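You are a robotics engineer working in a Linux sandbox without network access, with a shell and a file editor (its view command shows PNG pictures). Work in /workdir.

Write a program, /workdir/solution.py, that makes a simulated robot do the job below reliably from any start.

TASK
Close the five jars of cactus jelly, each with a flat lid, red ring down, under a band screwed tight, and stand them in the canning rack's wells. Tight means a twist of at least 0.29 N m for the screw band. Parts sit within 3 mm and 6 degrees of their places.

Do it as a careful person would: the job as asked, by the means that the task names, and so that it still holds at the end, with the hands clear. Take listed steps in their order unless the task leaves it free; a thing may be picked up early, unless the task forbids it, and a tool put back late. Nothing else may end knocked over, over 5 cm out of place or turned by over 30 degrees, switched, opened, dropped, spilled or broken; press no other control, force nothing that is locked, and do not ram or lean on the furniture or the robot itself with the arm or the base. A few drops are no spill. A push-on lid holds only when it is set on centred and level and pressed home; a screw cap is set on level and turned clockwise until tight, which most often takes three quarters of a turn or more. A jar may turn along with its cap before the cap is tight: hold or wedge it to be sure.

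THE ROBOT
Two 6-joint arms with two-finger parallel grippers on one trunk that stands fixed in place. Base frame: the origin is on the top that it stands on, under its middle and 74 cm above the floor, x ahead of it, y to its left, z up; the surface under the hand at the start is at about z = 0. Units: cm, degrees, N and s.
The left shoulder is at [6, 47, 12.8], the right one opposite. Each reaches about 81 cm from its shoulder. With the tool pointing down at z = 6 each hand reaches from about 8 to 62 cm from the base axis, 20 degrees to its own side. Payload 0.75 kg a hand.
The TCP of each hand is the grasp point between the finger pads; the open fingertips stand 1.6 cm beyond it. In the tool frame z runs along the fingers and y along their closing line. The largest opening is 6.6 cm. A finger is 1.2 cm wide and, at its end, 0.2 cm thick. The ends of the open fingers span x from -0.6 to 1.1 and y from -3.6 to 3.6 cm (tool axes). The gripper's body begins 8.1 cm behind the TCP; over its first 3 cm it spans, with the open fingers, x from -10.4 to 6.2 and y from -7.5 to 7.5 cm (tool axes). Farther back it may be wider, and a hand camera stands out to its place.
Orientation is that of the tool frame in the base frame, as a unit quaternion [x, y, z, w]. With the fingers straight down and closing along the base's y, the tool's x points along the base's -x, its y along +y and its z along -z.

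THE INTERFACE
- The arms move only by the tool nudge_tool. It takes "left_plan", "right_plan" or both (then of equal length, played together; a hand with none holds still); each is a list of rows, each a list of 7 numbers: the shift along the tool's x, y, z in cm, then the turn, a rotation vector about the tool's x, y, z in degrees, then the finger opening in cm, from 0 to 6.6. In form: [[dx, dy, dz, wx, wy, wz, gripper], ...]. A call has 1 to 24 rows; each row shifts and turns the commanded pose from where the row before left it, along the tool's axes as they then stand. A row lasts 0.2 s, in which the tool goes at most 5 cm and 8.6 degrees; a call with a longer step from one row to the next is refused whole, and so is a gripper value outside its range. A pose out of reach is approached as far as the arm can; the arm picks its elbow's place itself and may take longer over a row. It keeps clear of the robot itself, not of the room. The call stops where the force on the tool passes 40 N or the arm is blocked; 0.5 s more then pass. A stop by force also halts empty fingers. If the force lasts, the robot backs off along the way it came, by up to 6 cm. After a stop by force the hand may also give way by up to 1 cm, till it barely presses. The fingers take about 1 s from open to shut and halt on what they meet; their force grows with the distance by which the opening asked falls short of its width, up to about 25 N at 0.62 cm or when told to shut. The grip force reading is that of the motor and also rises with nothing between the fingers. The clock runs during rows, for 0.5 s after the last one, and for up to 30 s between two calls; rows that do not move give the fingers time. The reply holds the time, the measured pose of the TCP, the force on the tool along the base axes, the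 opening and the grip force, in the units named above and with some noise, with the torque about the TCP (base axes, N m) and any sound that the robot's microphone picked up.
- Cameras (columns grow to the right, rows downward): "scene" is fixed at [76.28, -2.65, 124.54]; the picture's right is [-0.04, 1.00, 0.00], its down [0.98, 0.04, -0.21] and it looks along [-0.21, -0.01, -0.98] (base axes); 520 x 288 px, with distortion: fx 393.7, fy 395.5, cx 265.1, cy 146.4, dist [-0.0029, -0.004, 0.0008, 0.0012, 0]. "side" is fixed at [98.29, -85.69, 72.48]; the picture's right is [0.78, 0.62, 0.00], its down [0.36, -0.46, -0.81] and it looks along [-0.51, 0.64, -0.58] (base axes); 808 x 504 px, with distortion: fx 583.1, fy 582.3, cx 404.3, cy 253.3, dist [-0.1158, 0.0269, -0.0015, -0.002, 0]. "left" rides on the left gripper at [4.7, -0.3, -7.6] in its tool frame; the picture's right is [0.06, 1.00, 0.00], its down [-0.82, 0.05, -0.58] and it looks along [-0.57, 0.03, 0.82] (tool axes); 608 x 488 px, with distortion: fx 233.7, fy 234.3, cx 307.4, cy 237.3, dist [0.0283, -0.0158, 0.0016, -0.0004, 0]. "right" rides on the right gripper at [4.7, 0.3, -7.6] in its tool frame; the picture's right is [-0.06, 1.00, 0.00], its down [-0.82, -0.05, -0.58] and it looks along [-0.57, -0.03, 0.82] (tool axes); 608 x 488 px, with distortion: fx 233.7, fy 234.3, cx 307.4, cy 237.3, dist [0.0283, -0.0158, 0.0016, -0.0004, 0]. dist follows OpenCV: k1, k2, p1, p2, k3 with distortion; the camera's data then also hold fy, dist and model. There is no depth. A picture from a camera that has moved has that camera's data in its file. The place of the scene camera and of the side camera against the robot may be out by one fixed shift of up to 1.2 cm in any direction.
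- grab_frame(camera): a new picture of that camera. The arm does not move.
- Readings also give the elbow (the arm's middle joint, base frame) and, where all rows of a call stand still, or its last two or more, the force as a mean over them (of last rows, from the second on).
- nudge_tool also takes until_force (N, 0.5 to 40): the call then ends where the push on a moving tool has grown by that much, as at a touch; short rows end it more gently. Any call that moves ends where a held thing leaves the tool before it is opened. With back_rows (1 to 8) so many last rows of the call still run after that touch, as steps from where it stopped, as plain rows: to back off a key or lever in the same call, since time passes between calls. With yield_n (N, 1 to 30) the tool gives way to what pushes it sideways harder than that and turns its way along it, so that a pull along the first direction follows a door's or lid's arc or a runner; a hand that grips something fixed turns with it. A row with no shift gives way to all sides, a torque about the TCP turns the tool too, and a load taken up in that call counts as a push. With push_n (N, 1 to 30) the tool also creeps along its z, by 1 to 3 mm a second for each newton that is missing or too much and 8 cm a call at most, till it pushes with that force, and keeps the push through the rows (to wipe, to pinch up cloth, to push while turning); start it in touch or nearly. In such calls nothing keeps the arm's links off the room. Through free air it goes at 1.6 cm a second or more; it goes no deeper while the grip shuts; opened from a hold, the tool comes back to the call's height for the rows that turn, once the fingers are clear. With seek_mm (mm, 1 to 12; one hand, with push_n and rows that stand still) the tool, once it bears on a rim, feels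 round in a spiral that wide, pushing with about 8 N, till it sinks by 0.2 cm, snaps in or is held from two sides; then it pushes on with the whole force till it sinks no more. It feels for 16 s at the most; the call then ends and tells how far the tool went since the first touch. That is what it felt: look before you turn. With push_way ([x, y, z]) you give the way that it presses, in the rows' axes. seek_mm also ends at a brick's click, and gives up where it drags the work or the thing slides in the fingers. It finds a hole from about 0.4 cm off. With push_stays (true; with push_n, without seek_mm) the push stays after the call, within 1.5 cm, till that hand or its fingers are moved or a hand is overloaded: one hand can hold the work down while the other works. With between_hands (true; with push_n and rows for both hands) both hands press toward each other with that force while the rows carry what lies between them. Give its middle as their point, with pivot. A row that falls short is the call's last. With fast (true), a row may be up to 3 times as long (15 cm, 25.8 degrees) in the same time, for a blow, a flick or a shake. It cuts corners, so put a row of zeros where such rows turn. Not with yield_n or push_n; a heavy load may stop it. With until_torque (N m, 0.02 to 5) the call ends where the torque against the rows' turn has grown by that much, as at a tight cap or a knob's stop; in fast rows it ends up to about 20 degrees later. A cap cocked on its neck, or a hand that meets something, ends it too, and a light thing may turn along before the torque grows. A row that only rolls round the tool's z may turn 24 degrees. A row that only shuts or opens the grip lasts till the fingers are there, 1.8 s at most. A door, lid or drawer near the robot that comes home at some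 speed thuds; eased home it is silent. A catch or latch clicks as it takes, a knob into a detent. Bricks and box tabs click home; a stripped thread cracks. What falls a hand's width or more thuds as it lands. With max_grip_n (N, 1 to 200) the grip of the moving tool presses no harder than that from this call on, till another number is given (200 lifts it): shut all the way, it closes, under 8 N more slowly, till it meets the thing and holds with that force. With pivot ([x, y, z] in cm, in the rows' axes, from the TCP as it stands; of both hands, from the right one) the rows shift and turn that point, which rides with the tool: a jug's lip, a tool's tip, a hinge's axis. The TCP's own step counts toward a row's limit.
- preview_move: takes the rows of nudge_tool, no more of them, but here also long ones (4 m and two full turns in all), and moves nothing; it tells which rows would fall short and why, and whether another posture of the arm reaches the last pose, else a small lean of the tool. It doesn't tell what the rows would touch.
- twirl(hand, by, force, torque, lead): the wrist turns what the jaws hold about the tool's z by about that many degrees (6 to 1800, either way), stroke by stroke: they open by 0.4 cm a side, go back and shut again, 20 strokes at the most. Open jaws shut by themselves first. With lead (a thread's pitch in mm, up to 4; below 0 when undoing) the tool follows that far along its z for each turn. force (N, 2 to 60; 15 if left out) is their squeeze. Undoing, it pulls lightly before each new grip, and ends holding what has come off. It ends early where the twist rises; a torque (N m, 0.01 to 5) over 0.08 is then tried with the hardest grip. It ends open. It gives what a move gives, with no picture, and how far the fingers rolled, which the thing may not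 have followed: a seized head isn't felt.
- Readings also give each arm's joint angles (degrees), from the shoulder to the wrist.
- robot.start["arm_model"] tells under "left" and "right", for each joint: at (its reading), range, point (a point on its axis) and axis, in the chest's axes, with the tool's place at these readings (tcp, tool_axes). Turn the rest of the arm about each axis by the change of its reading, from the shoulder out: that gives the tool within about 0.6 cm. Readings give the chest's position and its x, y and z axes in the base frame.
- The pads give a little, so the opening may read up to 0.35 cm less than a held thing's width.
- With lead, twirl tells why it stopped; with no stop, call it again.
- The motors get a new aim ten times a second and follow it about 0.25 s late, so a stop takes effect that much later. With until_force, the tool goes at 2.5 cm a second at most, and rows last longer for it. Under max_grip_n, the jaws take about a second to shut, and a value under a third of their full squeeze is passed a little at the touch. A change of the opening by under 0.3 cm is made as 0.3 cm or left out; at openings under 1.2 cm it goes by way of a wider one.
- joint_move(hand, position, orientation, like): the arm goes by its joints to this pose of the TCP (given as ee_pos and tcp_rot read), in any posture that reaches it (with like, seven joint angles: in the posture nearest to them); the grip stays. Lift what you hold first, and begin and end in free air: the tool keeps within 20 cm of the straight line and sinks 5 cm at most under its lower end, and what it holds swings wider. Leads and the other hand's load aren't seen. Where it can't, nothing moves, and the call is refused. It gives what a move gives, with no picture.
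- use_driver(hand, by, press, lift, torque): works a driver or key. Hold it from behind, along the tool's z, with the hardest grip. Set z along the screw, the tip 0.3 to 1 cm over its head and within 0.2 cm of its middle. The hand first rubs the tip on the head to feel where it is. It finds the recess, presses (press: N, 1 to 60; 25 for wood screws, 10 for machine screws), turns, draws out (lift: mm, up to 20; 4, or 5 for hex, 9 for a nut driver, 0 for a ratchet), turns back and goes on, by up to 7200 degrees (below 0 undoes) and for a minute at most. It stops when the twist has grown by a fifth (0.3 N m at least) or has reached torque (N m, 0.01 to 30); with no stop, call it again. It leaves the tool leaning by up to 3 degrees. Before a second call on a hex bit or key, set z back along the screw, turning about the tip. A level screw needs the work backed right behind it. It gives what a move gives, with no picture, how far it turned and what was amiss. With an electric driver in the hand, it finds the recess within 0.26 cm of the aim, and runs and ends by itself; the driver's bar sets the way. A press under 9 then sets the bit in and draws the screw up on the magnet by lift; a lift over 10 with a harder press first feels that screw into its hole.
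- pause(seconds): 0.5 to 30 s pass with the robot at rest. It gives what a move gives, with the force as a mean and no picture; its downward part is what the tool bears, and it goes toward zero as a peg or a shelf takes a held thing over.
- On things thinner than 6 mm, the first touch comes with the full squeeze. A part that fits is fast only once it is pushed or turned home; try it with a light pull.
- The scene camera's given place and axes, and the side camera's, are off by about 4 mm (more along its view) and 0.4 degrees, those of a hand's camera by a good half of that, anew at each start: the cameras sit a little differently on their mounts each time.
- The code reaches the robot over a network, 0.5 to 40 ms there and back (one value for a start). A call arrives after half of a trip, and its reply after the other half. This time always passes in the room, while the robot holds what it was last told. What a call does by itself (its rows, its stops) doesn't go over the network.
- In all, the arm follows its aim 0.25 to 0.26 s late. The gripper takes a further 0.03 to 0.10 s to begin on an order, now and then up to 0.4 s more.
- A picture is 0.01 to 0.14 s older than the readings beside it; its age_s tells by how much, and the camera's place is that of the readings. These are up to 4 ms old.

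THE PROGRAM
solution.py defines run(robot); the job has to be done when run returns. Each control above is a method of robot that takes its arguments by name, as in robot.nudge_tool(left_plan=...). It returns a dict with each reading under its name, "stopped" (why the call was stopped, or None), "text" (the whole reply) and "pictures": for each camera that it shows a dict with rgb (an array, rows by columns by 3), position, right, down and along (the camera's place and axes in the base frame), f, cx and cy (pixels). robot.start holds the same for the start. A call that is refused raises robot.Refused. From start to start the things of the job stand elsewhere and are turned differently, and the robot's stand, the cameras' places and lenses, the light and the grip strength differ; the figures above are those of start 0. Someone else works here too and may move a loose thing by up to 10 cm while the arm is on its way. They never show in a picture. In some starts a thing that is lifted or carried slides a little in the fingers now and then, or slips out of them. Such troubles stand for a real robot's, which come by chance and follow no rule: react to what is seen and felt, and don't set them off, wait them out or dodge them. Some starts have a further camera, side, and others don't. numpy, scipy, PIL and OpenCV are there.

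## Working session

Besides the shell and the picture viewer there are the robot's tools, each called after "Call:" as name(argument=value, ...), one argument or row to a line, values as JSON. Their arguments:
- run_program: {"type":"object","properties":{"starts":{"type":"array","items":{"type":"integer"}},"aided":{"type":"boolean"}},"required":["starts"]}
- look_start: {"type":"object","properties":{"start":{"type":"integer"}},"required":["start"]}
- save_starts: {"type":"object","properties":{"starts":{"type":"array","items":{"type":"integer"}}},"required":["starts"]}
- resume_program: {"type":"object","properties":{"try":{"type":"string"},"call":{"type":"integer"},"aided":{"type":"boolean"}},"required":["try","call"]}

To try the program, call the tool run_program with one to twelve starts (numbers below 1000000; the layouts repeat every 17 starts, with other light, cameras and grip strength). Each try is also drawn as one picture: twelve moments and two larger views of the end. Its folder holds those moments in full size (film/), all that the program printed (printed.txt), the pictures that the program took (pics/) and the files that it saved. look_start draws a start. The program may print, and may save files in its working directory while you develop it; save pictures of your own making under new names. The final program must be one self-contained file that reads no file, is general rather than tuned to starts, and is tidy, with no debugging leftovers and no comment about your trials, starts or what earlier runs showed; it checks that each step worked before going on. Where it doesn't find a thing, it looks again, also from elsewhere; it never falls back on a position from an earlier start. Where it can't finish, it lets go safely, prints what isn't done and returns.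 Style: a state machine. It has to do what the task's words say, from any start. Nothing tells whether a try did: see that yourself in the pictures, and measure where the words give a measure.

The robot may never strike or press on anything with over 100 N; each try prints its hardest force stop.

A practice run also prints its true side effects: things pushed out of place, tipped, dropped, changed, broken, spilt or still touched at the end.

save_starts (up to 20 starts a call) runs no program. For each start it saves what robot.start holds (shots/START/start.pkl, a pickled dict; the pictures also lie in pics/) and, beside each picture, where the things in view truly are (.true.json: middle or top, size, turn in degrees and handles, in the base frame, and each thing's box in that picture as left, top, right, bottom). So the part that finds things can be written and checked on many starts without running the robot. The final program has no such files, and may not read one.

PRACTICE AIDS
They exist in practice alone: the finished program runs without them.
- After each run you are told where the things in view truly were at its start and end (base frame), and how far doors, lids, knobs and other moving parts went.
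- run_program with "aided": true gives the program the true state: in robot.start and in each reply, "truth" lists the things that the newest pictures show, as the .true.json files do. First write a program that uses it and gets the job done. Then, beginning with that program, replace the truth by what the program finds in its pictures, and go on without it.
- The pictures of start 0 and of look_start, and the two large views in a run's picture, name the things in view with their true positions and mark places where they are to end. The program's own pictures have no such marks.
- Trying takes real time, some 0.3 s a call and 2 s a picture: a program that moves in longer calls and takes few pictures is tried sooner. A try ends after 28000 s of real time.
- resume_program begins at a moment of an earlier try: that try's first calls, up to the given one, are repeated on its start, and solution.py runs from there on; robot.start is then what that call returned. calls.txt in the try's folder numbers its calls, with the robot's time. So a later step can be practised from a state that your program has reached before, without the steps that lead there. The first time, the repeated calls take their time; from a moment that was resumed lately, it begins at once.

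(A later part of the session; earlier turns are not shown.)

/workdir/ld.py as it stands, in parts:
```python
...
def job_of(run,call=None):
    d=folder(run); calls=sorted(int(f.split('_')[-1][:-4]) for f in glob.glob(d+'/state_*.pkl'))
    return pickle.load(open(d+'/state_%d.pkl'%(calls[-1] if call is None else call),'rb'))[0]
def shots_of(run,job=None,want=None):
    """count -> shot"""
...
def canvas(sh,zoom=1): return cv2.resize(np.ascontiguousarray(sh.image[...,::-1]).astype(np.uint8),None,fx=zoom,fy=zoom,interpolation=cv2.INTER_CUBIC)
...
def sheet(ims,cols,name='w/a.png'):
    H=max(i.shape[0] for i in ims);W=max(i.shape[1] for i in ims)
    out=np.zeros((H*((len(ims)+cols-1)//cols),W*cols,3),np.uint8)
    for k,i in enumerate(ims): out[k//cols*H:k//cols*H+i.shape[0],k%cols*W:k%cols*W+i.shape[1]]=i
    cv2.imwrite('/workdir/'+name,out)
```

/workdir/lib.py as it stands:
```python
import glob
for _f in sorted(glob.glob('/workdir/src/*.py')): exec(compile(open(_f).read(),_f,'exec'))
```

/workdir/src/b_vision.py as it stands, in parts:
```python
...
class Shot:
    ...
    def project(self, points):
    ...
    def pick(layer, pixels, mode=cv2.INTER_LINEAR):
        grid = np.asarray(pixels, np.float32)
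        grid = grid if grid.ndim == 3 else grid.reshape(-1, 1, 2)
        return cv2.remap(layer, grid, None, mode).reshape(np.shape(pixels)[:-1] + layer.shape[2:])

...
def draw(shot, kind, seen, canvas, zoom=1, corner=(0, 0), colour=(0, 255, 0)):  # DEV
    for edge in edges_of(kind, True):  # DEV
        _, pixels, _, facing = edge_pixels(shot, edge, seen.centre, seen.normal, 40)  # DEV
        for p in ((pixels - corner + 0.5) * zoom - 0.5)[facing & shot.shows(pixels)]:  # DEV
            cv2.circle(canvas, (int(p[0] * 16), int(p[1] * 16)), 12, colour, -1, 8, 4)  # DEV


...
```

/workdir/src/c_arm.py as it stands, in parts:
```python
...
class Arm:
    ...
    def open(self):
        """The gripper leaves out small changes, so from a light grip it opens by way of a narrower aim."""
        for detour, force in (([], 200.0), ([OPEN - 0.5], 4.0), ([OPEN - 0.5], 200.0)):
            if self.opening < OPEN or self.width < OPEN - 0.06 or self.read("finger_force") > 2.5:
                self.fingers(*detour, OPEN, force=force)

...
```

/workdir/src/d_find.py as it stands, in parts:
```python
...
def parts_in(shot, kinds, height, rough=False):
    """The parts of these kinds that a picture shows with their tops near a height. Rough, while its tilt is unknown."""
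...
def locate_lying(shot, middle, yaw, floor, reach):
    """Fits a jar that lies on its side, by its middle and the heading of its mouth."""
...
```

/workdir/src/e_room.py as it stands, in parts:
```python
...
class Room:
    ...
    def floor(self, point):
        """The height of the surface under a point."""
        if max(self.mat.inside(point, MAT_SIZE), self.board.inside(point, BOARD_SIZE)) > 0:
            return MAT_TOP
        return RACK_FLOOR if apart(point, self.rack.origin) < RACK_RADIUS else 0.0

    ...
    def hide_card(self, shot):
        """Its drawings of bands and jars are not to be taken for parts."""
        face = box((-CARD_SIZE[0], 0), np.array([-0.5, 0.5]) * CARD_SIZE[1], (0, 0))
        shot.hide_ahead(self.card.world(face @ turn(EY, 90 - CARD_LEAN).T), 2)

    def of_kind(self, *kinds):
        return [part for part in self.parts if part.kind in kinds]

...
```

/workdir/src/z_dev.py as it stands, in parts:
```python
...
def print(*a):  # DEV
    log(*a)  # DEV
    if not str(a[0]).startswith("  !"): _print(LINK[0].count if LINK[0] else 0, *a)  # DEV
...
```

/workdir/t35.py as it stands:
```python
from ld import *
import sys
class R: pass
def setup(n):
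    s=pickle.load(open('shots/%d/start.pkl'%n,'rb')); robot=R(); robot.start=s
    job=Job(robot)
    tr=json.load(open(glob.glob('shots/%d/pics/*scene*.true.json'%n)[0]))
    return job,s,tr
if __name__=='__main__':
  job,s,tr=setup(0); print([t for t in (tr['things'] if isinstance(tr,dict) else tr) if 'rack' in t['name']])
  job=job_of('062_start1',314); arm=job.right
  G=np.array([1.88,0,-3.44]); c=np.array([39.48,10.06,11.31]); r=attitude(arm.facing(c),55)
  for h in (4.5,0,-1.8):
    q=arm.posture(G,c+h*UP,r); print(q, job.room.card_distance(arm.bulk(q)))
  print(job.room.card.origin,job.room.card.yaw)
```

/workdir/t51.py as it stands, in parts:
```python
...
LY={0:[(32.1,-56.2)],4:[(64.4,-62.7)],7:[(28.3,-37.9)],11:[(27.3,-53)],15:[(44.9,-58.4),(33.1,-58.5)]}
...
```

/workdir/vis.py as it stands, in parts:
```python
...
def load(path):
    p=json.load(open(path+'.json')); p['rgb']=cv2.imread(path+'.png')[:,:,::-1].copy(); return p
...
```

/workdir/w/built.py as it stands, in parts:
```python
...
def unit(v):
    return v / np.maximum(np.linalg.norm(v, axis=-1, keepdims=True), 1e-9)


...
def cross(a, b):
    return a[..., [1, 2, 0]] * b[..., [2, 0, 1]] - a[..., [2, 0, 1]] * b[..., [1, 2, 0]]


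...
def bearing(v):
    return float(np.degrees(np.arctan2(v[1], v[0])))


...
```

```bash
cd /workdir && tail -22 runs/082_start0/log.txt; echo; tail -25 runs/082_start4/log.txt; cat t55.py; cat ld.py; cat t54.py; cat e12.py
```

```text
0 == survey t 0 real 0
26 calibrated left 56 [ 0.    0.8  -0.4  -0.11 -0.07  0.11 -0.   -0.    0.56  0.13 -0.01 -0.05 -0.03 -0.02 -0.  ] [0.25 0.29 0.25 0.2  0.29] 5 -33.0
50 calibrated right 35 [ 0.    0.33 -0.34 -2.43 -0.57  2.57 -0.    0.    0.02  0.   -0.02  0.01  0.01 -0.21  0.05] [0.22 0.25 0.22 0.13 0.12] 5 -33.0
51 scene shift [0.65 0.06 0.  ] [45.45 -3.99  0.  ]
51    left -0.14 -33.72
51    right 1.12 -33.40
55 new lying jar [ 32.62 -61.1    3.4 ] lean 90.0 q 0.53 1.00 | true [32.1, -56.2, 3.4] d [ 0.39 -0.1  -0.  ] tilt 90
55 == choose_station t 113 real 108
55 station [37.19 16.49  1.  ] 15
55 == next_step t 113 real 109
55 == stand_up t 113 real 109
57 lying lying jar [ 32.64 -60.98   3.4 ] lean 90.0 q 0.63 1.00 | true [32.1, -56.2, 3.4] d [ 0.34  0.02 -0.  ] tilt 90
60 lying lying jar [ 32.36 -61.22   3.4 ] lean 90.0 q 0.48 0.82 | true [32.1, -56.2, 3.4] d [ 0.2  -0.22  0.  ] tilt 90
72 at [ 0.03 -0.07  0.05] [ 5.5 -5.6 -0.7] [-30.25   2.31 128.22   2.48  49.83  57.79] [0. 0. 0.]
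73 w 6.06 6.9
74   ! stop 74 ['right_ee_pos: [32.07, -60.42, 4.22]', 'right_contact_force: [2.5, 0.4, 0.8]', 'right_gripper_width: 5.67', 'right_elbow: [11.19, -49.8, 42.79]', "right joints allow a turn about the tool's z of: [110.0, -230.0]", 'stopped in row 5 (right hand): the held thing left the tool; the commanded pose is now the measured one'] 19
74 Trouble: stopped in row 5 (right hand): the held thing left the tool

0 == survey t 0 real 0
26 calibrated left 49 [-0.   -0.32  0.53  1.32 -0.54 -4.34  0.   -0.    0.15 -0.14  0.04 -0.04  0.02 -0.05  0.08] [0.37 0.42 0.25 0.33 0.26] 4 34.5
50 calibrated right 30 [ 0.   -0.06  0.39 -3.85  2.67  1.57 -0.   -0.    0.01 -0.16  0.06 -0.02 -0.24 -0.04  0.03] [0.11 0.09 0.17 0.11 0.14] 5 34.5
51 scene shift [-0.5  -0.32  0.  ] [47.6  -9.47  0.  ]
51    left -0.32 34.60
51    right 0.65 34.51
53 new lying jar [ 63.62 -68.29   3.4 ] lean 90.0 q 0.56 1.00 | true [64.4, -62.7, 3.4] d [-1.29 -0.81 -0.  ] tilt 90
53 == choose_station t 110 real 106
53 station [37.84  9.61  1.  ] 15
53 == next_step t 110 real 106
53 == stand_up t 110 real 106
55 lying lying jar [ 63.75 -68.12   3.4 ] lean 90.0 q 0.64 1.00 | true [64.4, -62.7, 3.4] d [-1.19 -0.65 -0.  ] tilt 90
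59 lying lying jar [ 63.69 -68.06   3.4 ] lean 90.0 q 0.62 0.77 | true [64.4, -62.7, 3.4] d [-1.2  -0.58  0.  ] tilt 90
64 at [ 0.03  0.1  -0.09] [12.5 -5.3 -2.7] [-19.64  49.67  50.5   -0.19  61.46  65.82] [ -8.57 -13.92  -1.13]
65 w 6.37 9.3
66 w 6.34 8.6 [13.9 -4.2 -1.7]
68 hold jar q 0.50 0.55 moved [-0.03  0.47 -0.37] 1.8 w 6.3 31.4 ahead/up [-0.51  2.08] True
68 hold jar [ 61.51 -61.06   9.36] lean 35.2 q 0.50 0.55 | true [63.2, -57.5, 5.6] d [-1.09 -0.86 -0.16] tilt 35
70 hold jar q 0.10 0.77 moved [ 0.07 -1.14 -0.39] 7.6 w 6.21 29.5 ahead/up [0.6  1.68] True
70 hold jar q 0.32 0.88 moved [ 0.06  0.79 -0.64] 43.5 w 6.21 29.5 ahead/up [-1.27  1.43] True
70 hold jar [ 61.6  -60.57  13.49] lean 17.3 q 0.32 0.88 | true [63.7, -59.8, 9.3] d [-0.89 -1.51 -0.39] tilt 13
70 == put_on_board t 138 real 131
70 Trouble: the right hand does not reach [ 62. -48.  14.]
from ld import *
import sys
ims=[]
for spec in sys.argv[3:]:
    run,calls=spec.split(':'); S=shots_of(run)
    if '-' in calls: a,b=map(int,calls.split('-')); cs=[c for c in S if a<=c<=b]
    else: cs=[int(c) for c in calls.split(',')]
    for c in cs:
        sh=S[c]; im=canvas(sh)
        if sh.held: draw(sh,sh.held.kind,sh.held.moved(*sh.tool),im)
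        im[sh.clear==0]=(im[sh.clear==0]*0.7).astype(np.uint8)
        z=float(sys.argv[2]); im=cv2.resize(im,None,fx=z,fy=z,interpolation=cv2.INTER_AREA)
        cv2.putText(im,run[-8:]+':%d'%c,(3,14),0,0.5,(0,255,0),1); ims.append(im)
sheet(ims,int(sys.argv[1]))
from lib import *; import builtins; print=builtins.print
import glob,json,os
def folder(run): return '/workdir/runs/'+run if os.path.isdir('/workdir/runs/'+run) else sorted(glob.glob('/workdir/runs/%s*'%run))[0]
def job_of(run,call=None):
    d=folder(run); calls=sorted(int(f.split('_')[-1][:-4]) for f in glob.glob(d+'/state_*.pkl'))
    return pickle.load(open(d+'/state_%d.pkl'%(calls[-1] if call is None else call),'rb'))[0]
def shots_of(run,job=None,want=None):
    """count -> shot"""
    d=folder(run); out={}
    pics=[f for f in sorted(glob.glob(d+'/pics/*.png'),key=lambda f:int(os.path.basename(f).split('_')[0])) if not os.path.basename(f).startswith('000_')]
    grabs=[int(l.split()[0]) for l in open(d+'/calls.txt') if 'grab_frame' in l][-len(pics):]
    by=dict(zip(grabs,pics))
    for count,hand,origin,axes,tool,q,width,focal,middle,dist,held in pickle.load(open(d+'/shots.pkl','rb')):
        if count not in by or want and not want(count,held): continue
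        f=by[count]; assert hand in f,(f,hand)
        sh=Shot(dict(rgb=cv2.imread(f)[...,::-1],position=origin,right=axes[0],down=axes[1],along=axes[2],f=focal[0],fy=focal[1],cx=middle[0],cy=middle[1],dist=dist))
        sh.tool,sh.q,sh.hand,sh.width,sh.file=tool,q,hand,width,f; sh.held=held and Part(*held)
        sh.hide_fingers(*tool,width)
        if job: getattr(job,hand).place(sh)
        out[count]=sh
    return out
def canvas(sh,zoom=1): return cv2.resize(np.ascontiguousarray(sh.image[...,::-1]).astype(np.uint8),None,fx=zoom,fy=zoom,interpolation=cv2.INTER_CUBIC)
def dots(im,sh,pts,zoom=1,col=(0,255,0)):
    for p in (sh.project(pts)+.5)*zoom-.5:
        if np.abs(p).max()<5000: cv2.circle(im,(int(p[0]*16),int(p[1]*16)),20,col,-1,8,4)
def sheet(ims,cols,name='w/a.png'):
    H=max(i.shape[0] for i in ims);W=max(i.shape[1] for i in ims)
    out=np.zeros((H*((len(ims)+cols-1)//cols),W*cols,3),np.uint8)
    for k,i in enumerate(ims): out[k//cols*H:k//cols*H+i.shape[0],k%cols*W:k%cols*W+i.shape[1]]=i
    cv2.imwrite('/workdir/'+name,out)
from t37 import *
from t51 import LY
HEAD={0:-88,4:-84,7:-179,11:-173,15:-88}
for n,ps in LY.items():
    job,s,tr=layout(n); arm=job.right
    for p in ps:
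        nrm=heading(HEAD[n]); jar=Part('lying jar',np.array([*p,3.4])+4.8*nrm,nrm)
        for g in lying_grips(jar):
            gap=job.room_for(arm,jar,g)
            if gap>0:
                q=arm.posture(WAIST,jar.centre+g.offset,g.r); q2=arm.posture(WAIST,jar.centre-2.5*nrm-7.5*g.r[:,2],g.r)
                up=cross(jar.normal,g.r[:,1]); edge,raising=jar.foot-3.2*up,turn(g.r[:,1],45-angle_between(g.r[:,2],-jar.normal))
                c=edge+raising@(jar.centre-edge)
                q3=arm.posture(WAIST,c-0.9*raising@nrm+5*UP,g.r)
                print(n,'gap %.1f'%gap,to_vector(g.r@attitude(HEAD[n]).T),q,q2,q3,'low %.2f'%arm.bulk(q)[:,2].min(),up,raising@nrm); break
        else: print(n,'none')
import lib
orig=lib.Job.next_step
def next_step(self):
    if self.loose("lying jar"):
        self.had=True
        return self.stand_up
    if getattr(self,'had',False):
        lib.tell(self,'end',self.loose('jar')[-1],True)
        return None
    return orig(self)
lib.Job.next_step=next_step
```

```bash
cd /workdir && tail -22 runs/082_start0/calls.txt | cut -c1-220; ls runs/082_start0/pics | tail -12; tail -32 runs/082_start11/log.txt
```

```text
53 110.4 s grab_frame
54 113.2 s nudge_tool
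55 113.3 s grab_frame
56 117.4 s nudge_tool
57 117.4 s grab_frame
58 121.1 s nudge_tool
59 121.8 s nudge_tool
60 121.8 s grab_frame
61 123.8 s nudge_tool
62 125.9 s nudge_tool
63 126.6 s nudge_tool
64 127.3 s nudge_tool
65 128.1 s nudge_tool
66 128.8 s nudge_tool
67 129.5 s nudge_tool
68 131.0 s nudge_tool
69 131.9 s nudge_tool
70 132.7 s nudge_tool
71 133.4 s nudge_tool
72 135.1 s nudge_tool
73 136.4 s nudge_tool
74 138.3 s nudge_tool
062_right.json
062_right.png
064_right.json
064_right.png
068_right.json
068_right.png
070_right.json
070_right.png
073_right.json
073_right.png
076_right.json
076_right.png
0 == survey t 0 real 0
26 calibrated left 49 [ 0.    0.31 -0.09  0.5   0.03 -1.22 -0.   -0.    0.4   0.03 -0.06 -0.17  0.11 -0.    0.02] [0.29 0.35 0.38 0.26 0.31] 5 33.0
50 calibrated right 36 [-0.    0.18  0.19 -2.23 -0.66  1.3  -0.    0.    0.13 -0.07 -0.07 -0.09 -0.15 -0.1   0.02] [0.29 0.22 0.18 0.12 0.08] 5 33.0
51 scene shift [ 1.32 -0.65  0.  ] [ 53.47 -10.85   0.  ]
51    left 0.09 33.51
51    right 1.05 33.82
63 new lid [64.91 10.13  2.68] lean 1.1 q 0.65 1.00 | true [65.1, 10.1, 2.4] d [-0.19  0.03  0.1 ] tilt 0
84 == choose_station t 163 real 143
84 station [42.8   8.93  1.  ] 14
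84 == next_step t 163 real 143
84 == take_band t 163 real 143
87 examine band [42.95  9.94  2.74] lean 0.6 q 0.62 1.00 | true [43.1, 9.8, 1.8] d [-0.14  0.15  0.11] tilt 0
92 hold band q 0.88 0.59 moved [-0.06  0.19  0.03] 0.7 w 0.86 26.1 ahead/up [0.25 0.58] True
92 hold band [42.83 10.15  5.89] lean 1.3 q 0.88 0.59 | true [43.0, 10.1, 5.0] d [-0.16  0.07  0.06] tilt 0
92 == put_aside t 176 real 153
96 hold band q 0.78 0.59 moved [0.02 0.02 0.01] 1.2 w 0.86 25.9 ahead/up [0.26 0.5 ] True
96 hold band [53.76 28.74  5.56] lean 1.4 q 0.78 0.59 | true [54.0, 28.7, 4.6] d [-0.25  0.02  0.13] tilt 1
101 == next_step t 189 real 165
101 == take_lid t 189 real 165
104 examine lid [53.84 15.25  2.69] lean 0.5 q 0.73 1.00 | true [54.0, 15.2, 2.4] d [-0.16  0.05  0.11] tilt 0
109 at [-0.03  0.11 -0.15] [ 8.1 -4.9 -3.2]
112 hold lid q 0.48 0.78 moved [ 0.05 -0.02  0.03] 0.7 w 6.27 7.0 ahead/up [-1.42  1.4 ] True
112 hold lid [54.13 15.21  5.87] lean 1.0 q 0.48 0.78 | true [54.3, 15.2, 5.6] d [-0.16  0.01  0.09] tilt 1
112 == next_step t 202 real 180
112 == take_jar t 202 real 180
115 examine jar [ 57.67 -35.11  13.79] lean 15.8 q 0.22 0.59 | true [59.3, -36.6, 5.8] d [-1.43  0.2   3.38] tilt 0
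115 Trouble: the jar is not where it was
```

```bash
cd /workdir && cat > t56.py <<'E'
from ld import *
ims=[]
for run,c,cen in (('082_start0',60,[32.36,-61.22,3.4]),('082_start4',59,[63.69,-68.06,3.4])):
    job=job_of(run); S=shots_of(run); sh=S[c]
    jar=[p for p in job_of(run,55 if run[-1]=='0' else 53).room.parts if p.kind=='lying jar'][0]
    f=locate_lying(sh,jar.middle,bearing(jar.normal),0,1.0); print(f.centre,bearing(f.normal),bearing(jar.normal),f.quality)
    im=canvas(sh,2); draw(sh,'lying jar',f,im,2); ims.append(im[200:,200:1000])
sheet(ims,2)
E
OMP_NUM_THREADS=1 python -u t56.py
```

```text
[ 32.36 -61.23   3.4 ] -89.34697532064203 -88.42222744437679 0.49382716049382713
[ 63.69 -68.06   3.4 ] -84.10344478728173 -83.88383761234824 0.6273291925465838
```

View /workdir/w/a.png

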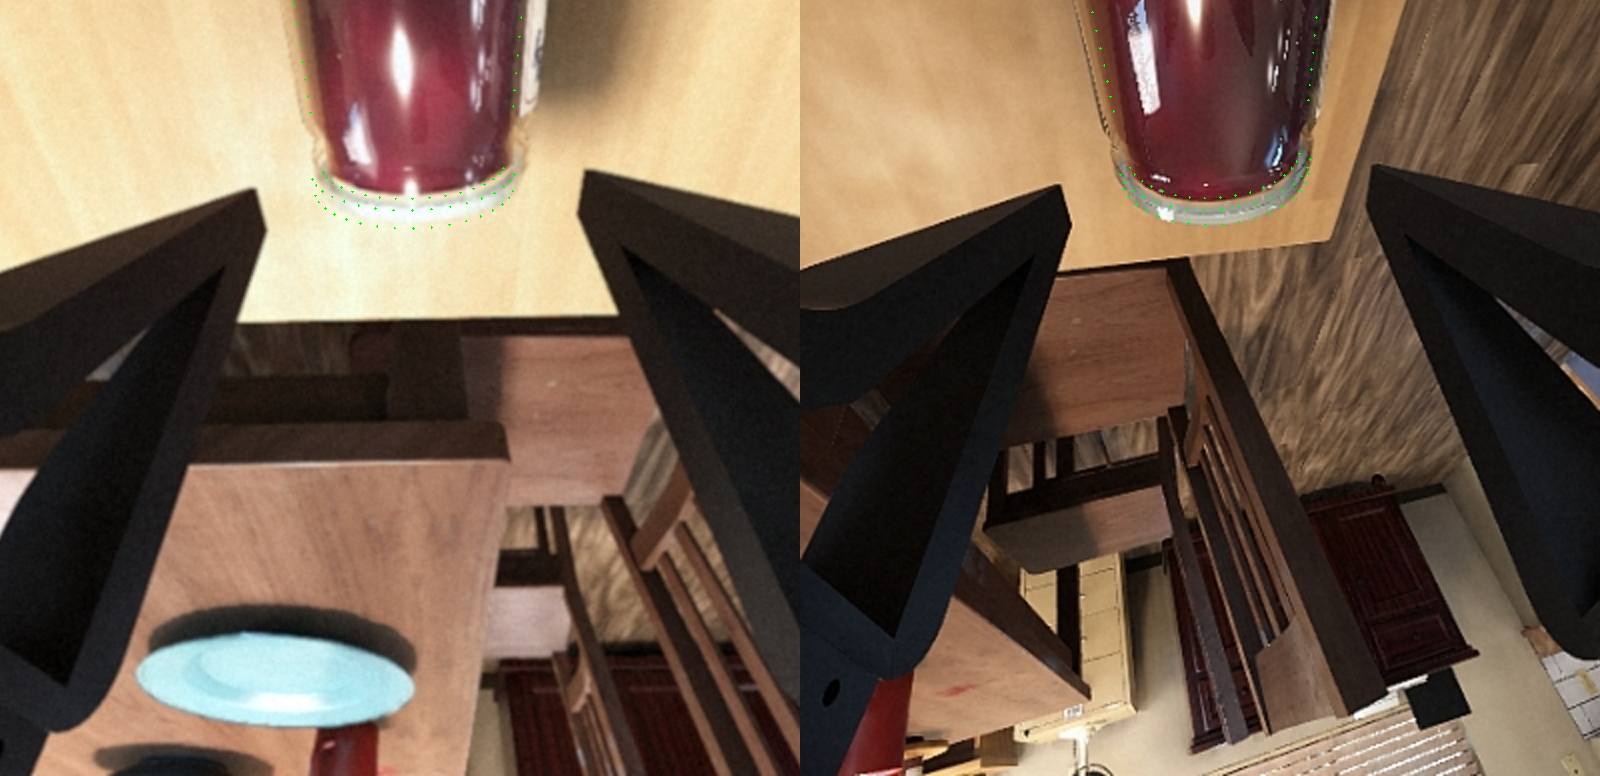

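```bash
cd /workdir && cat > t57.py <<'E'
from ld import *
ims=[]
for run,c in (('082_start0',60),('082_start4',59),('082_start0',57),('082_start4',55)):
    job=job_of(run); S=shots_of(run); sh=S[c]
    jar=[p for p in job_of(run,55 if run[-1]=='0' else 53).room.parts if p.kind=='lying jar'][0]
    f=locate_lying(sh,jar.middle,bearing(jar.normal),0,1.0)
    # unwrap: tangent radius vs axial position
    toward=unit(cross(cross(f.normal,sh.origin-f.centre),f.normal)); D=(sh.origin-f.centre)@toward; side=cross(f.normal,toward)
    R=np.arange(-4,4.001,0.02); H=np.arange(1,-10.5,-0.02)
    ang=np.arccos(np.abs(R)/D)
    out=np.abs(R)[:,None]*(np.cos(ang)[:,None]*toward+np.sign(R)[:,None]*np.sin(ang)[:,None]*side)
    P=f.centre+H[:,None,None]*f.normal+out[None]
    im=sh.pick(sh.image,sh.project(P))[...,::-1].astype(np.uint8).copy()
    for r in (-3.4,-3,3,3.4):
        im[::8,int(round((r+4)/0.02))]=(0,255,0)
    for h in (0,-1,-2,-3,-9.6):
        im[int(round((1-h)/0.02)),::8]=(0,255,0)
    ims.append(im)
sheet(ims,4)
E
OMP_NUM_THREADS=1 python -u t57.py; cat t52.py t51.py
```

```text
from ld import *
from t51 import LY
import sys
ims=[]
for n,ps in LY.items():
    run='058_start%d'%n
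    job=job_of(run); S=shots_of(run,job)
    for c,sh in S.items():
        if sh.hand!='right': continue
        job.room.hide_card(sh)
        if True:
            for j in job.room.of_kind("jar"):
                if min(apart(j.centre,p) for p in ps)>8: sh.hide_ahead(j.outline(),3)
        t=time.time(); found=lying_jars_in(sh,job.room.floor)
        for j in found:
            mid=(j.centre+j.foot)/2; d=min(apart(mid,p) for p in ps)
            print(n,c,'T' if d<3 else '   F',mid,'head %.0f lean %.1f q %.2f %.2f dist %.0f'%(bearing(j.normal),j.lean,j.quality,j.shown,size(mid-sh.origin)),"%.1f"%(time.time()-t),j.info)
        if found and c>=67:
            im=canvas(sh)
            for j in found: draw(sh,'lying jar',j,im)
            cv2.putText(im,'%d:%d'%(n,c),(3,14),0,0.5,(0,255,0),1); ims.append(im[:280])
sheet(ims,3)
from ld import *
LY={0:[(32.1,-56.2)],4:[(64.4,-62.7)],7:[(28.3,-37.9)],11:[(27.3,-53)],15:[(44.9,-58.4),(33.1,-58.5)]}
if __name__=='__main__':
  ims=[]
  for n,ps in LY.items():
    run='058_start%d'%n
    job=job_of(run); S=shots_of(run,job)
    best=[]
    for c,sh in S.items():
        if sh.hand!='right': continue
        p=np.array([*ps[0],3.4]); px=sh.project(p)
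        if sh.depth(p)>3 and 40<px[0]<570 and 40<px[1]<450 and sh.shows(px[None])[0]: best.append((size(p-sh.origin),c))
    print(n,[(round(d),c) for d,c in sorted(best)])
    for d,c in sorted(best)[:2]:
        im=canvas(S[c]); cv2.putText(im,'%d:%d'%(n,c),(3,14),0,0.5,(0,255,0),1); ims.append(im)
  sheet(ims[:9],3)
```

View /workdir/w/a.png

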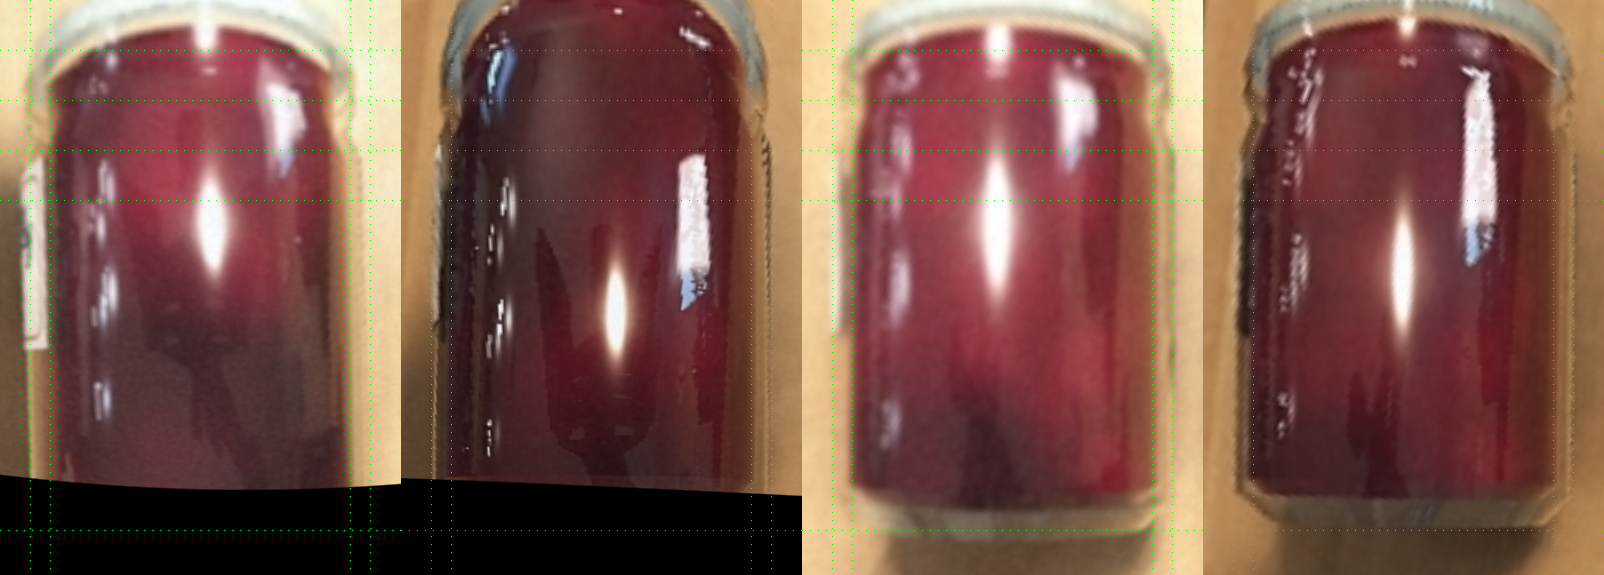

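```bash
cd /workdir && cat > t58.py <<'E'
from ld import *
for c in (84,112):
    job=job_of('082_start11',c)
    print([(p.centre,round(p.quality,2),round(p.lean)) for p in job.room.of_kind('jar')], job.room.rack.origin, job.room.board.origin)
S=shots_of('082_start11'); sh=S[115]
job.room.hide_card(sh)
for p in parts_in(sh,('jar',),10.1): print(p.centre,p.quality,p.shown,p.lean, p.foot, job.room.floor(p.foot))
im=canvas(sh,2)
for p in job.room.of_kind('jar'): draw(sh,'jar',p,im,2)
for p in parts_in(sh,('jar',),10.1): draw(sh,'jar',p,im,2,colour=(255,0,0))
sheet([im],1)
E
OMP_NUM_THREADS=1 python -u t58.py; python - <<'E'
import json,glob
f=sorted(glob.glob('/workdir/shots/11/pics/*scene*.true.json'))[0]
for t in json.load(open(f)):
    if 'jar' in str(t.get('name')): print(t)
E
```

```text
[(array([ 64.52, -47.9 ,  10.46]), np.float64(0.99), 1), (array([ 52.12, -53.31,  10.52]), np.float64(0.96), 0), (array([ 41.97, -37.35,  10.56]), np.float64(0.98), 1), (array([ 59.86, -36.64,  10.33]), np.float64(0.74), 2)] [ 53.47 -10.85   0.  ] [ 51.72 -41.7    0.  ]
[(array([ 64.52, -47.9 ,  10.46]), np.float64(0.99), 1), (array([ 52.12, -53.31,  10.52]), np.float64(0.96), 0), (array([ 41.97, -37.35,  10.56]), np.float64(0.98), 1), (array([ 59.86, -36.64,  10.33]), np.float64(0.74), 2)] [ 53.47 -10.85   0.  ] [ 51.72 -41.7    0.  ]
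[ 64.56 -47.93  10.5 ] 0.9390243902439024 1.0 0.9254416057615986 [ 64.7  -47.99   0.9 ] 1.0
[ 59.34 -36.52  10.54] 0.9512195121951219 1.0 1.1234914345664653 [ 59.52 -36.6    0.94] 1.0Traceback (most recent call last):
  File "<stdin>", line 4, in <module>
AttributeError: 'str' object has no attribute 'get'
```

View /workdir/w/a.png

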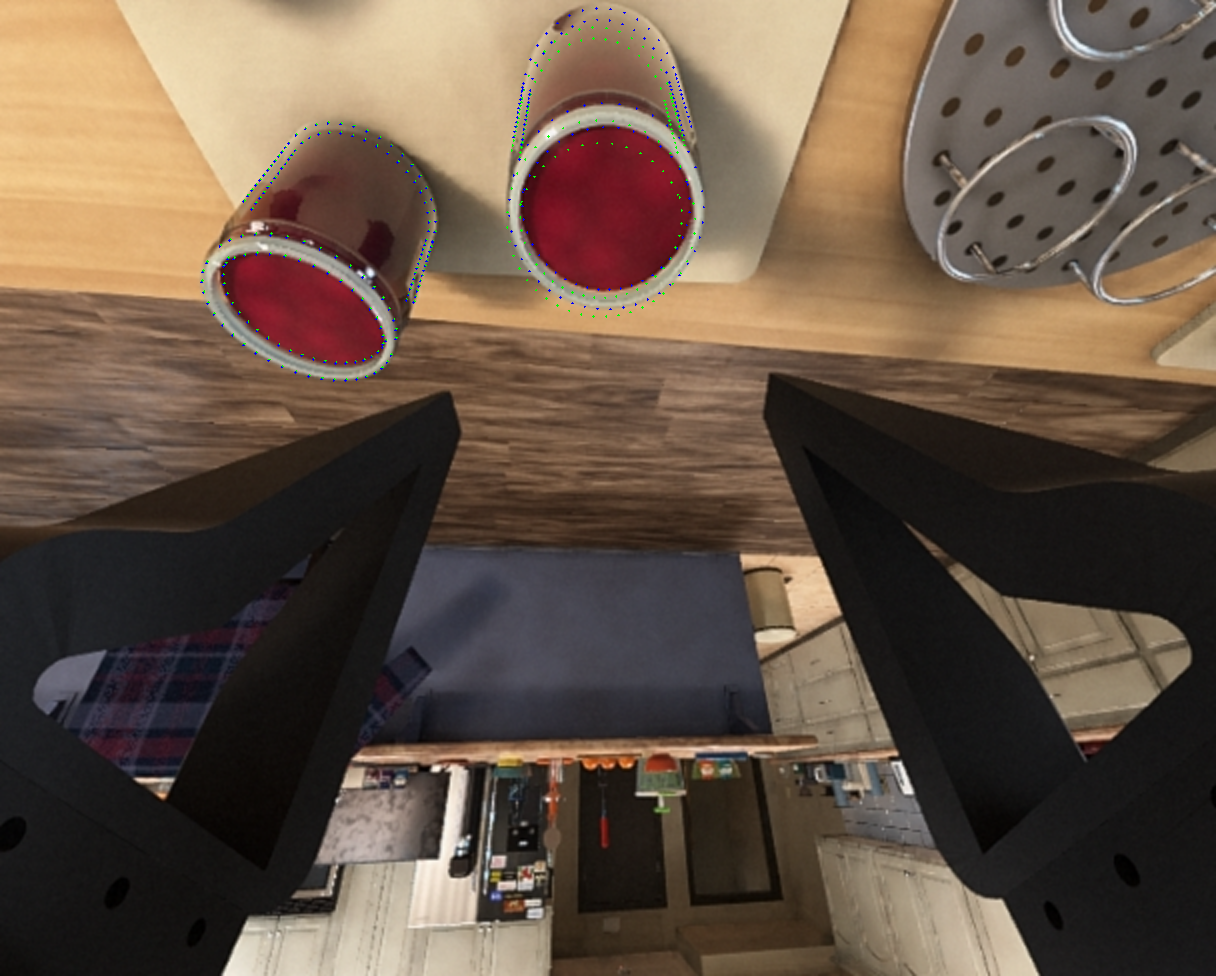

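```bash
cd /workdir && cat > t59.py <<'E'
from ld import *
import lib
from t51 import LY
variants={
 'old':lib.EDGES['lying jar'],
 'A':[(3.05,-2.4,6.2,WALL,JELLY,-1),(3.05,-8.85,0.0,FOOT,JELLY,-1),(2.85,-0.7,0.0,NEAR,JELLY,0),(3.2,-0.54,0.0,NEAR,GREY,0),(3.2,0.0,0.0,NEAR,GREY,0)],
 'B':[(3.07,-2.4,6.2,WALL,JELLY,-1),(3.4,-2.4,6.2,WALL,GREY,0),(3.05,-8.85,0.0,FOOT,JELLY,-1),(2.85,-0.7,0.0,NEAR,JELLY,0),(3.2,-0.54,0.0,NEAR,GREY,0),(3.2,0.0,0.0,NEAR,GREY,0)],
 'C':[(3.07,-2.4,6.2,WALL,JELLY,-1),(3.07,-2.4,6.2,WALL,GREY,0),(3.4,-2.4,6.2,WALL,GREY,0),(3.05,-8.85,0.0,FOOT,JELLY,-1),(2.85,-0.7,0.0,NEAR,JELLY,0),(3.2,-0.54,0.0,NEAR,GREY,0),(3.2,0.0,0.0,NEAR,GREY,0)],
}
cases=[]
for run,cs,st in (('082_start0',(55,57,60),55),('082_start4',(53,55,59),53)):
    S=shots_of(run); jar=[p for p in job_of(run,st).room.parts if p.kind=='lying jar'][0]
    cases+=[(run,c,S[c],jar) for c in cs if c in S]
for name,e in variants.items():
    lib.EDGES['lying jar']=e; print(name)
    for run,c,sh,jar in cases:
        fs=[locate_lying(sh,jar.middle+np.array([dx,dy,0]),bearing(jar.normal),0,1.0) for dx,dy in ((0,0),(.4,0),(-.4,.3))]
        print('  ',run,c,[f.centre[:2] for f in fs],'q %.2f %.2f'%(fs[0].quality,fs[0].shown),'head %.1f'%bearing(fs[0].normal))
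E
OMP_NUM_THREADS=1 python -u t59.py; cat t37.py | head -50
```

```text
old
   082_start0 55 [array([ 32.62, -61.1 ]), array([ 32.63, -61.1 ]), array([ 32.62, -61.1 ])] q 0.53 1.00 head -88.4
   082_start0 57 [array([ 32.64, -60.98]), array([ 32.64, -60.98]), array([ 32.64, -60.98])] q 0.63 1.00 head -87.6
   082_start0 60 [array([ 32.36, -61.23]), array([ 32.36, -61.22]), array([ 32.36, -61.23])] q 0.49 0.82 head -89.3
   082_start4 53 [array([ 63.62, -68.29]), array([ 63.62, -68.29]), array([ 63.62, -68.29])] q 0.56 1.00 head -83.9
   082_start4 55 [array([ 63.75, -68.12]), array([ 63.75, -68.12]), array([ 63.75, -68.12])] q 0.64 1.00 head -83.6
   082_start4 59 [array([ 63.69, -68.06]), array([ 63.69, -68.06]), array([ 63.66, -68.21])] q 0.63 0.77 head -84.1
A
   082_start0 55 [array([ 32.54, -61.16]), array([ 32.54, -61.16]), array([ 32.54, -61.16])] q 0.47 1.00 head -88.8
   082_start0 57 [array([ 32.55, -61.13]), array([ 32.55, -61.13]), array([ 32.55, -61.13])] q 0.59 1.00 head -88.5
   082_start0 60 [array([ 32.51, -61.17]), array([ 32.51, -61.17]), array([ 32.51, -61.17])] q 0.45 0.81 head -89.1
   082_start4 53 [array([ 63.58, -68.31]), array([ 63.58, -68.31]), array([ 63.58, -68.31])] q 0.59 1.00 head -84.3
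   082_start4 55 [array([ 63.67, -68.17]), array([ 63.67, -68.17]), array([ 63.66, -68.17])] q 0.61 1.00 head -84.8
   082_start4 59 [array([ 63.68, -68.24]), array([ 63.68, -68.24]), array([ 63.67, -68.24])] q 0.63 0.83 head -84.6
B
   082_start0 55 [array([ 32.34, -61.18]), array([ 32.34, -61.18]), array([ 32.34, -61.18])] q 0.42 1.00 head -90.6
   082_start0 57 [array([ 32.45, -61.14]), array([ 32.45, -61.14]), array([ 32.45, -61.14])] q 0.46 1.00 head -89.2
   082_start0 60 [array([ 32.57, -61.04]), array([ 32.57, -61.04]), array([ 32.67, -61.14])] q 0.41 0.84 head -88.1
   082_start4 53 [array([ 63.5 , -68.31]), array([ 63.5 , -68.31]), array([ 63.5 , -68.31])] q 0.57 1.00 head -84.7
   082_start4 55 [array([ 63.66, -68.22]), array([ 63.67, -68.23]), array([ 63.67, -68.23])] q 0.48 1.00 head -85.0
   082_start4 59 [array([ 63.63, -68.27]), array([ 63.62, -68.27]), array([ 63.62, -68.27])] q 0.48 0.98 head -85.3
C
   082_start0 55 [array([ 32.52, -61.16]), array([ 32.52, -61.16]), array([ 32.52, -61.16])] q 0.42 1.00 head -89.0
   082_start0 57 [array([ 32.52, -61.13]), array([ 32.52, -61.13]), array([ 32.52, -61.13])] q 0.50 1.00 head -88.4
   082_start0 60 [array([ 32.44, -61.14]), array([ 32.44, -61.14]), array([ 32.44, -61.14])] q 0.42 0.88 head -89.4
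   082_start4 53 [array([ 63.57, -68.32]), array([ 63.57, -68.32]), array([ 63.57, -68.32])] q 0.52 1.00 head -84.2
   082_start4 55 [array([ 63.64, -68.21]), array([ 63.64, -68.21]), array([ 63.64, -68.21])] q 0.55 1.00 head -85.0
   082_start4 59 [array([ 63.67, -68.23]), array([ 63.67, -68.23]), array([ 63.67, -68.23])] q 0.52 0.89 head -84.4
from t35 import *
d=float(sys.argv[1]); G=np.array([0.88+0.2*d,0,1.56-d])
def best(job,arm,foot,pitch,offs=(0,10,-10,20,-20)):
    out=[]
    for off in offs:
        r=attitude(arm.facing(foot)+off,pitch); drop=max((r@(G-[0.88,0,1.56]))[2],0)
        qs=[arm.posture(G,foot+h*UP,r) for h in (8.4,10.02+drop+1.0)]
        if all(q is not None for q in qs): out.append((min(job.room.card_distance(arm.bulk(q)) for q in qs),off,qs[0]))
    return max(out,key=lambda o:min(o[0],3)-0.01*abs(o[1])) if out else None
def layout(n):
    job,s,tr=setup(n); room=job.room
    t=[t for t in (tr['things'] if isinstance(tr,dict) else tr) if 'rack' in t['name']][0]
    room.shift(at_height(t['centre'],0)-room.rack.origin); room.rack=Spot(*t['centre'][:2],t['yaw']+18)
    return job,s,tr
if __name__=='__main__':
  for n in range(17):
    job,s,tr=layout(n); room=job.room
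    st=room.mat.world(np.array([3.8,3.8,1.0])-np.array([*MAT_SIZE,0])/2)
    st2=room.mat.world(np.array([8.8,3.8,1.0])-np.array([*MAT_SIZE,0])/2)
    for name,foot in [('st',st),('s5',st2)]+[('w%d'%k,at_height(w,0.8)) for k,w in enumerate(wells_of(room.rack))]:
        if apart(foot,job.right.shoulder)<64: continue
        line='L%-2d %s '%(n,name)
        for arm in job.arms:
            line+=' | %s %.0f '%(arm.hand[0],apart(foot,arm.shoulder))
            for pitch in (55,65,75,85):
                if arm is job.left and name[0]=='s': continue
                b=best(job,arm,foot,pitch); line+=' %11s'%('-' if b is None else '%.1f/%d/%d'%(min(b[0],9),b[1],b[2][4]))
        print(line)
```

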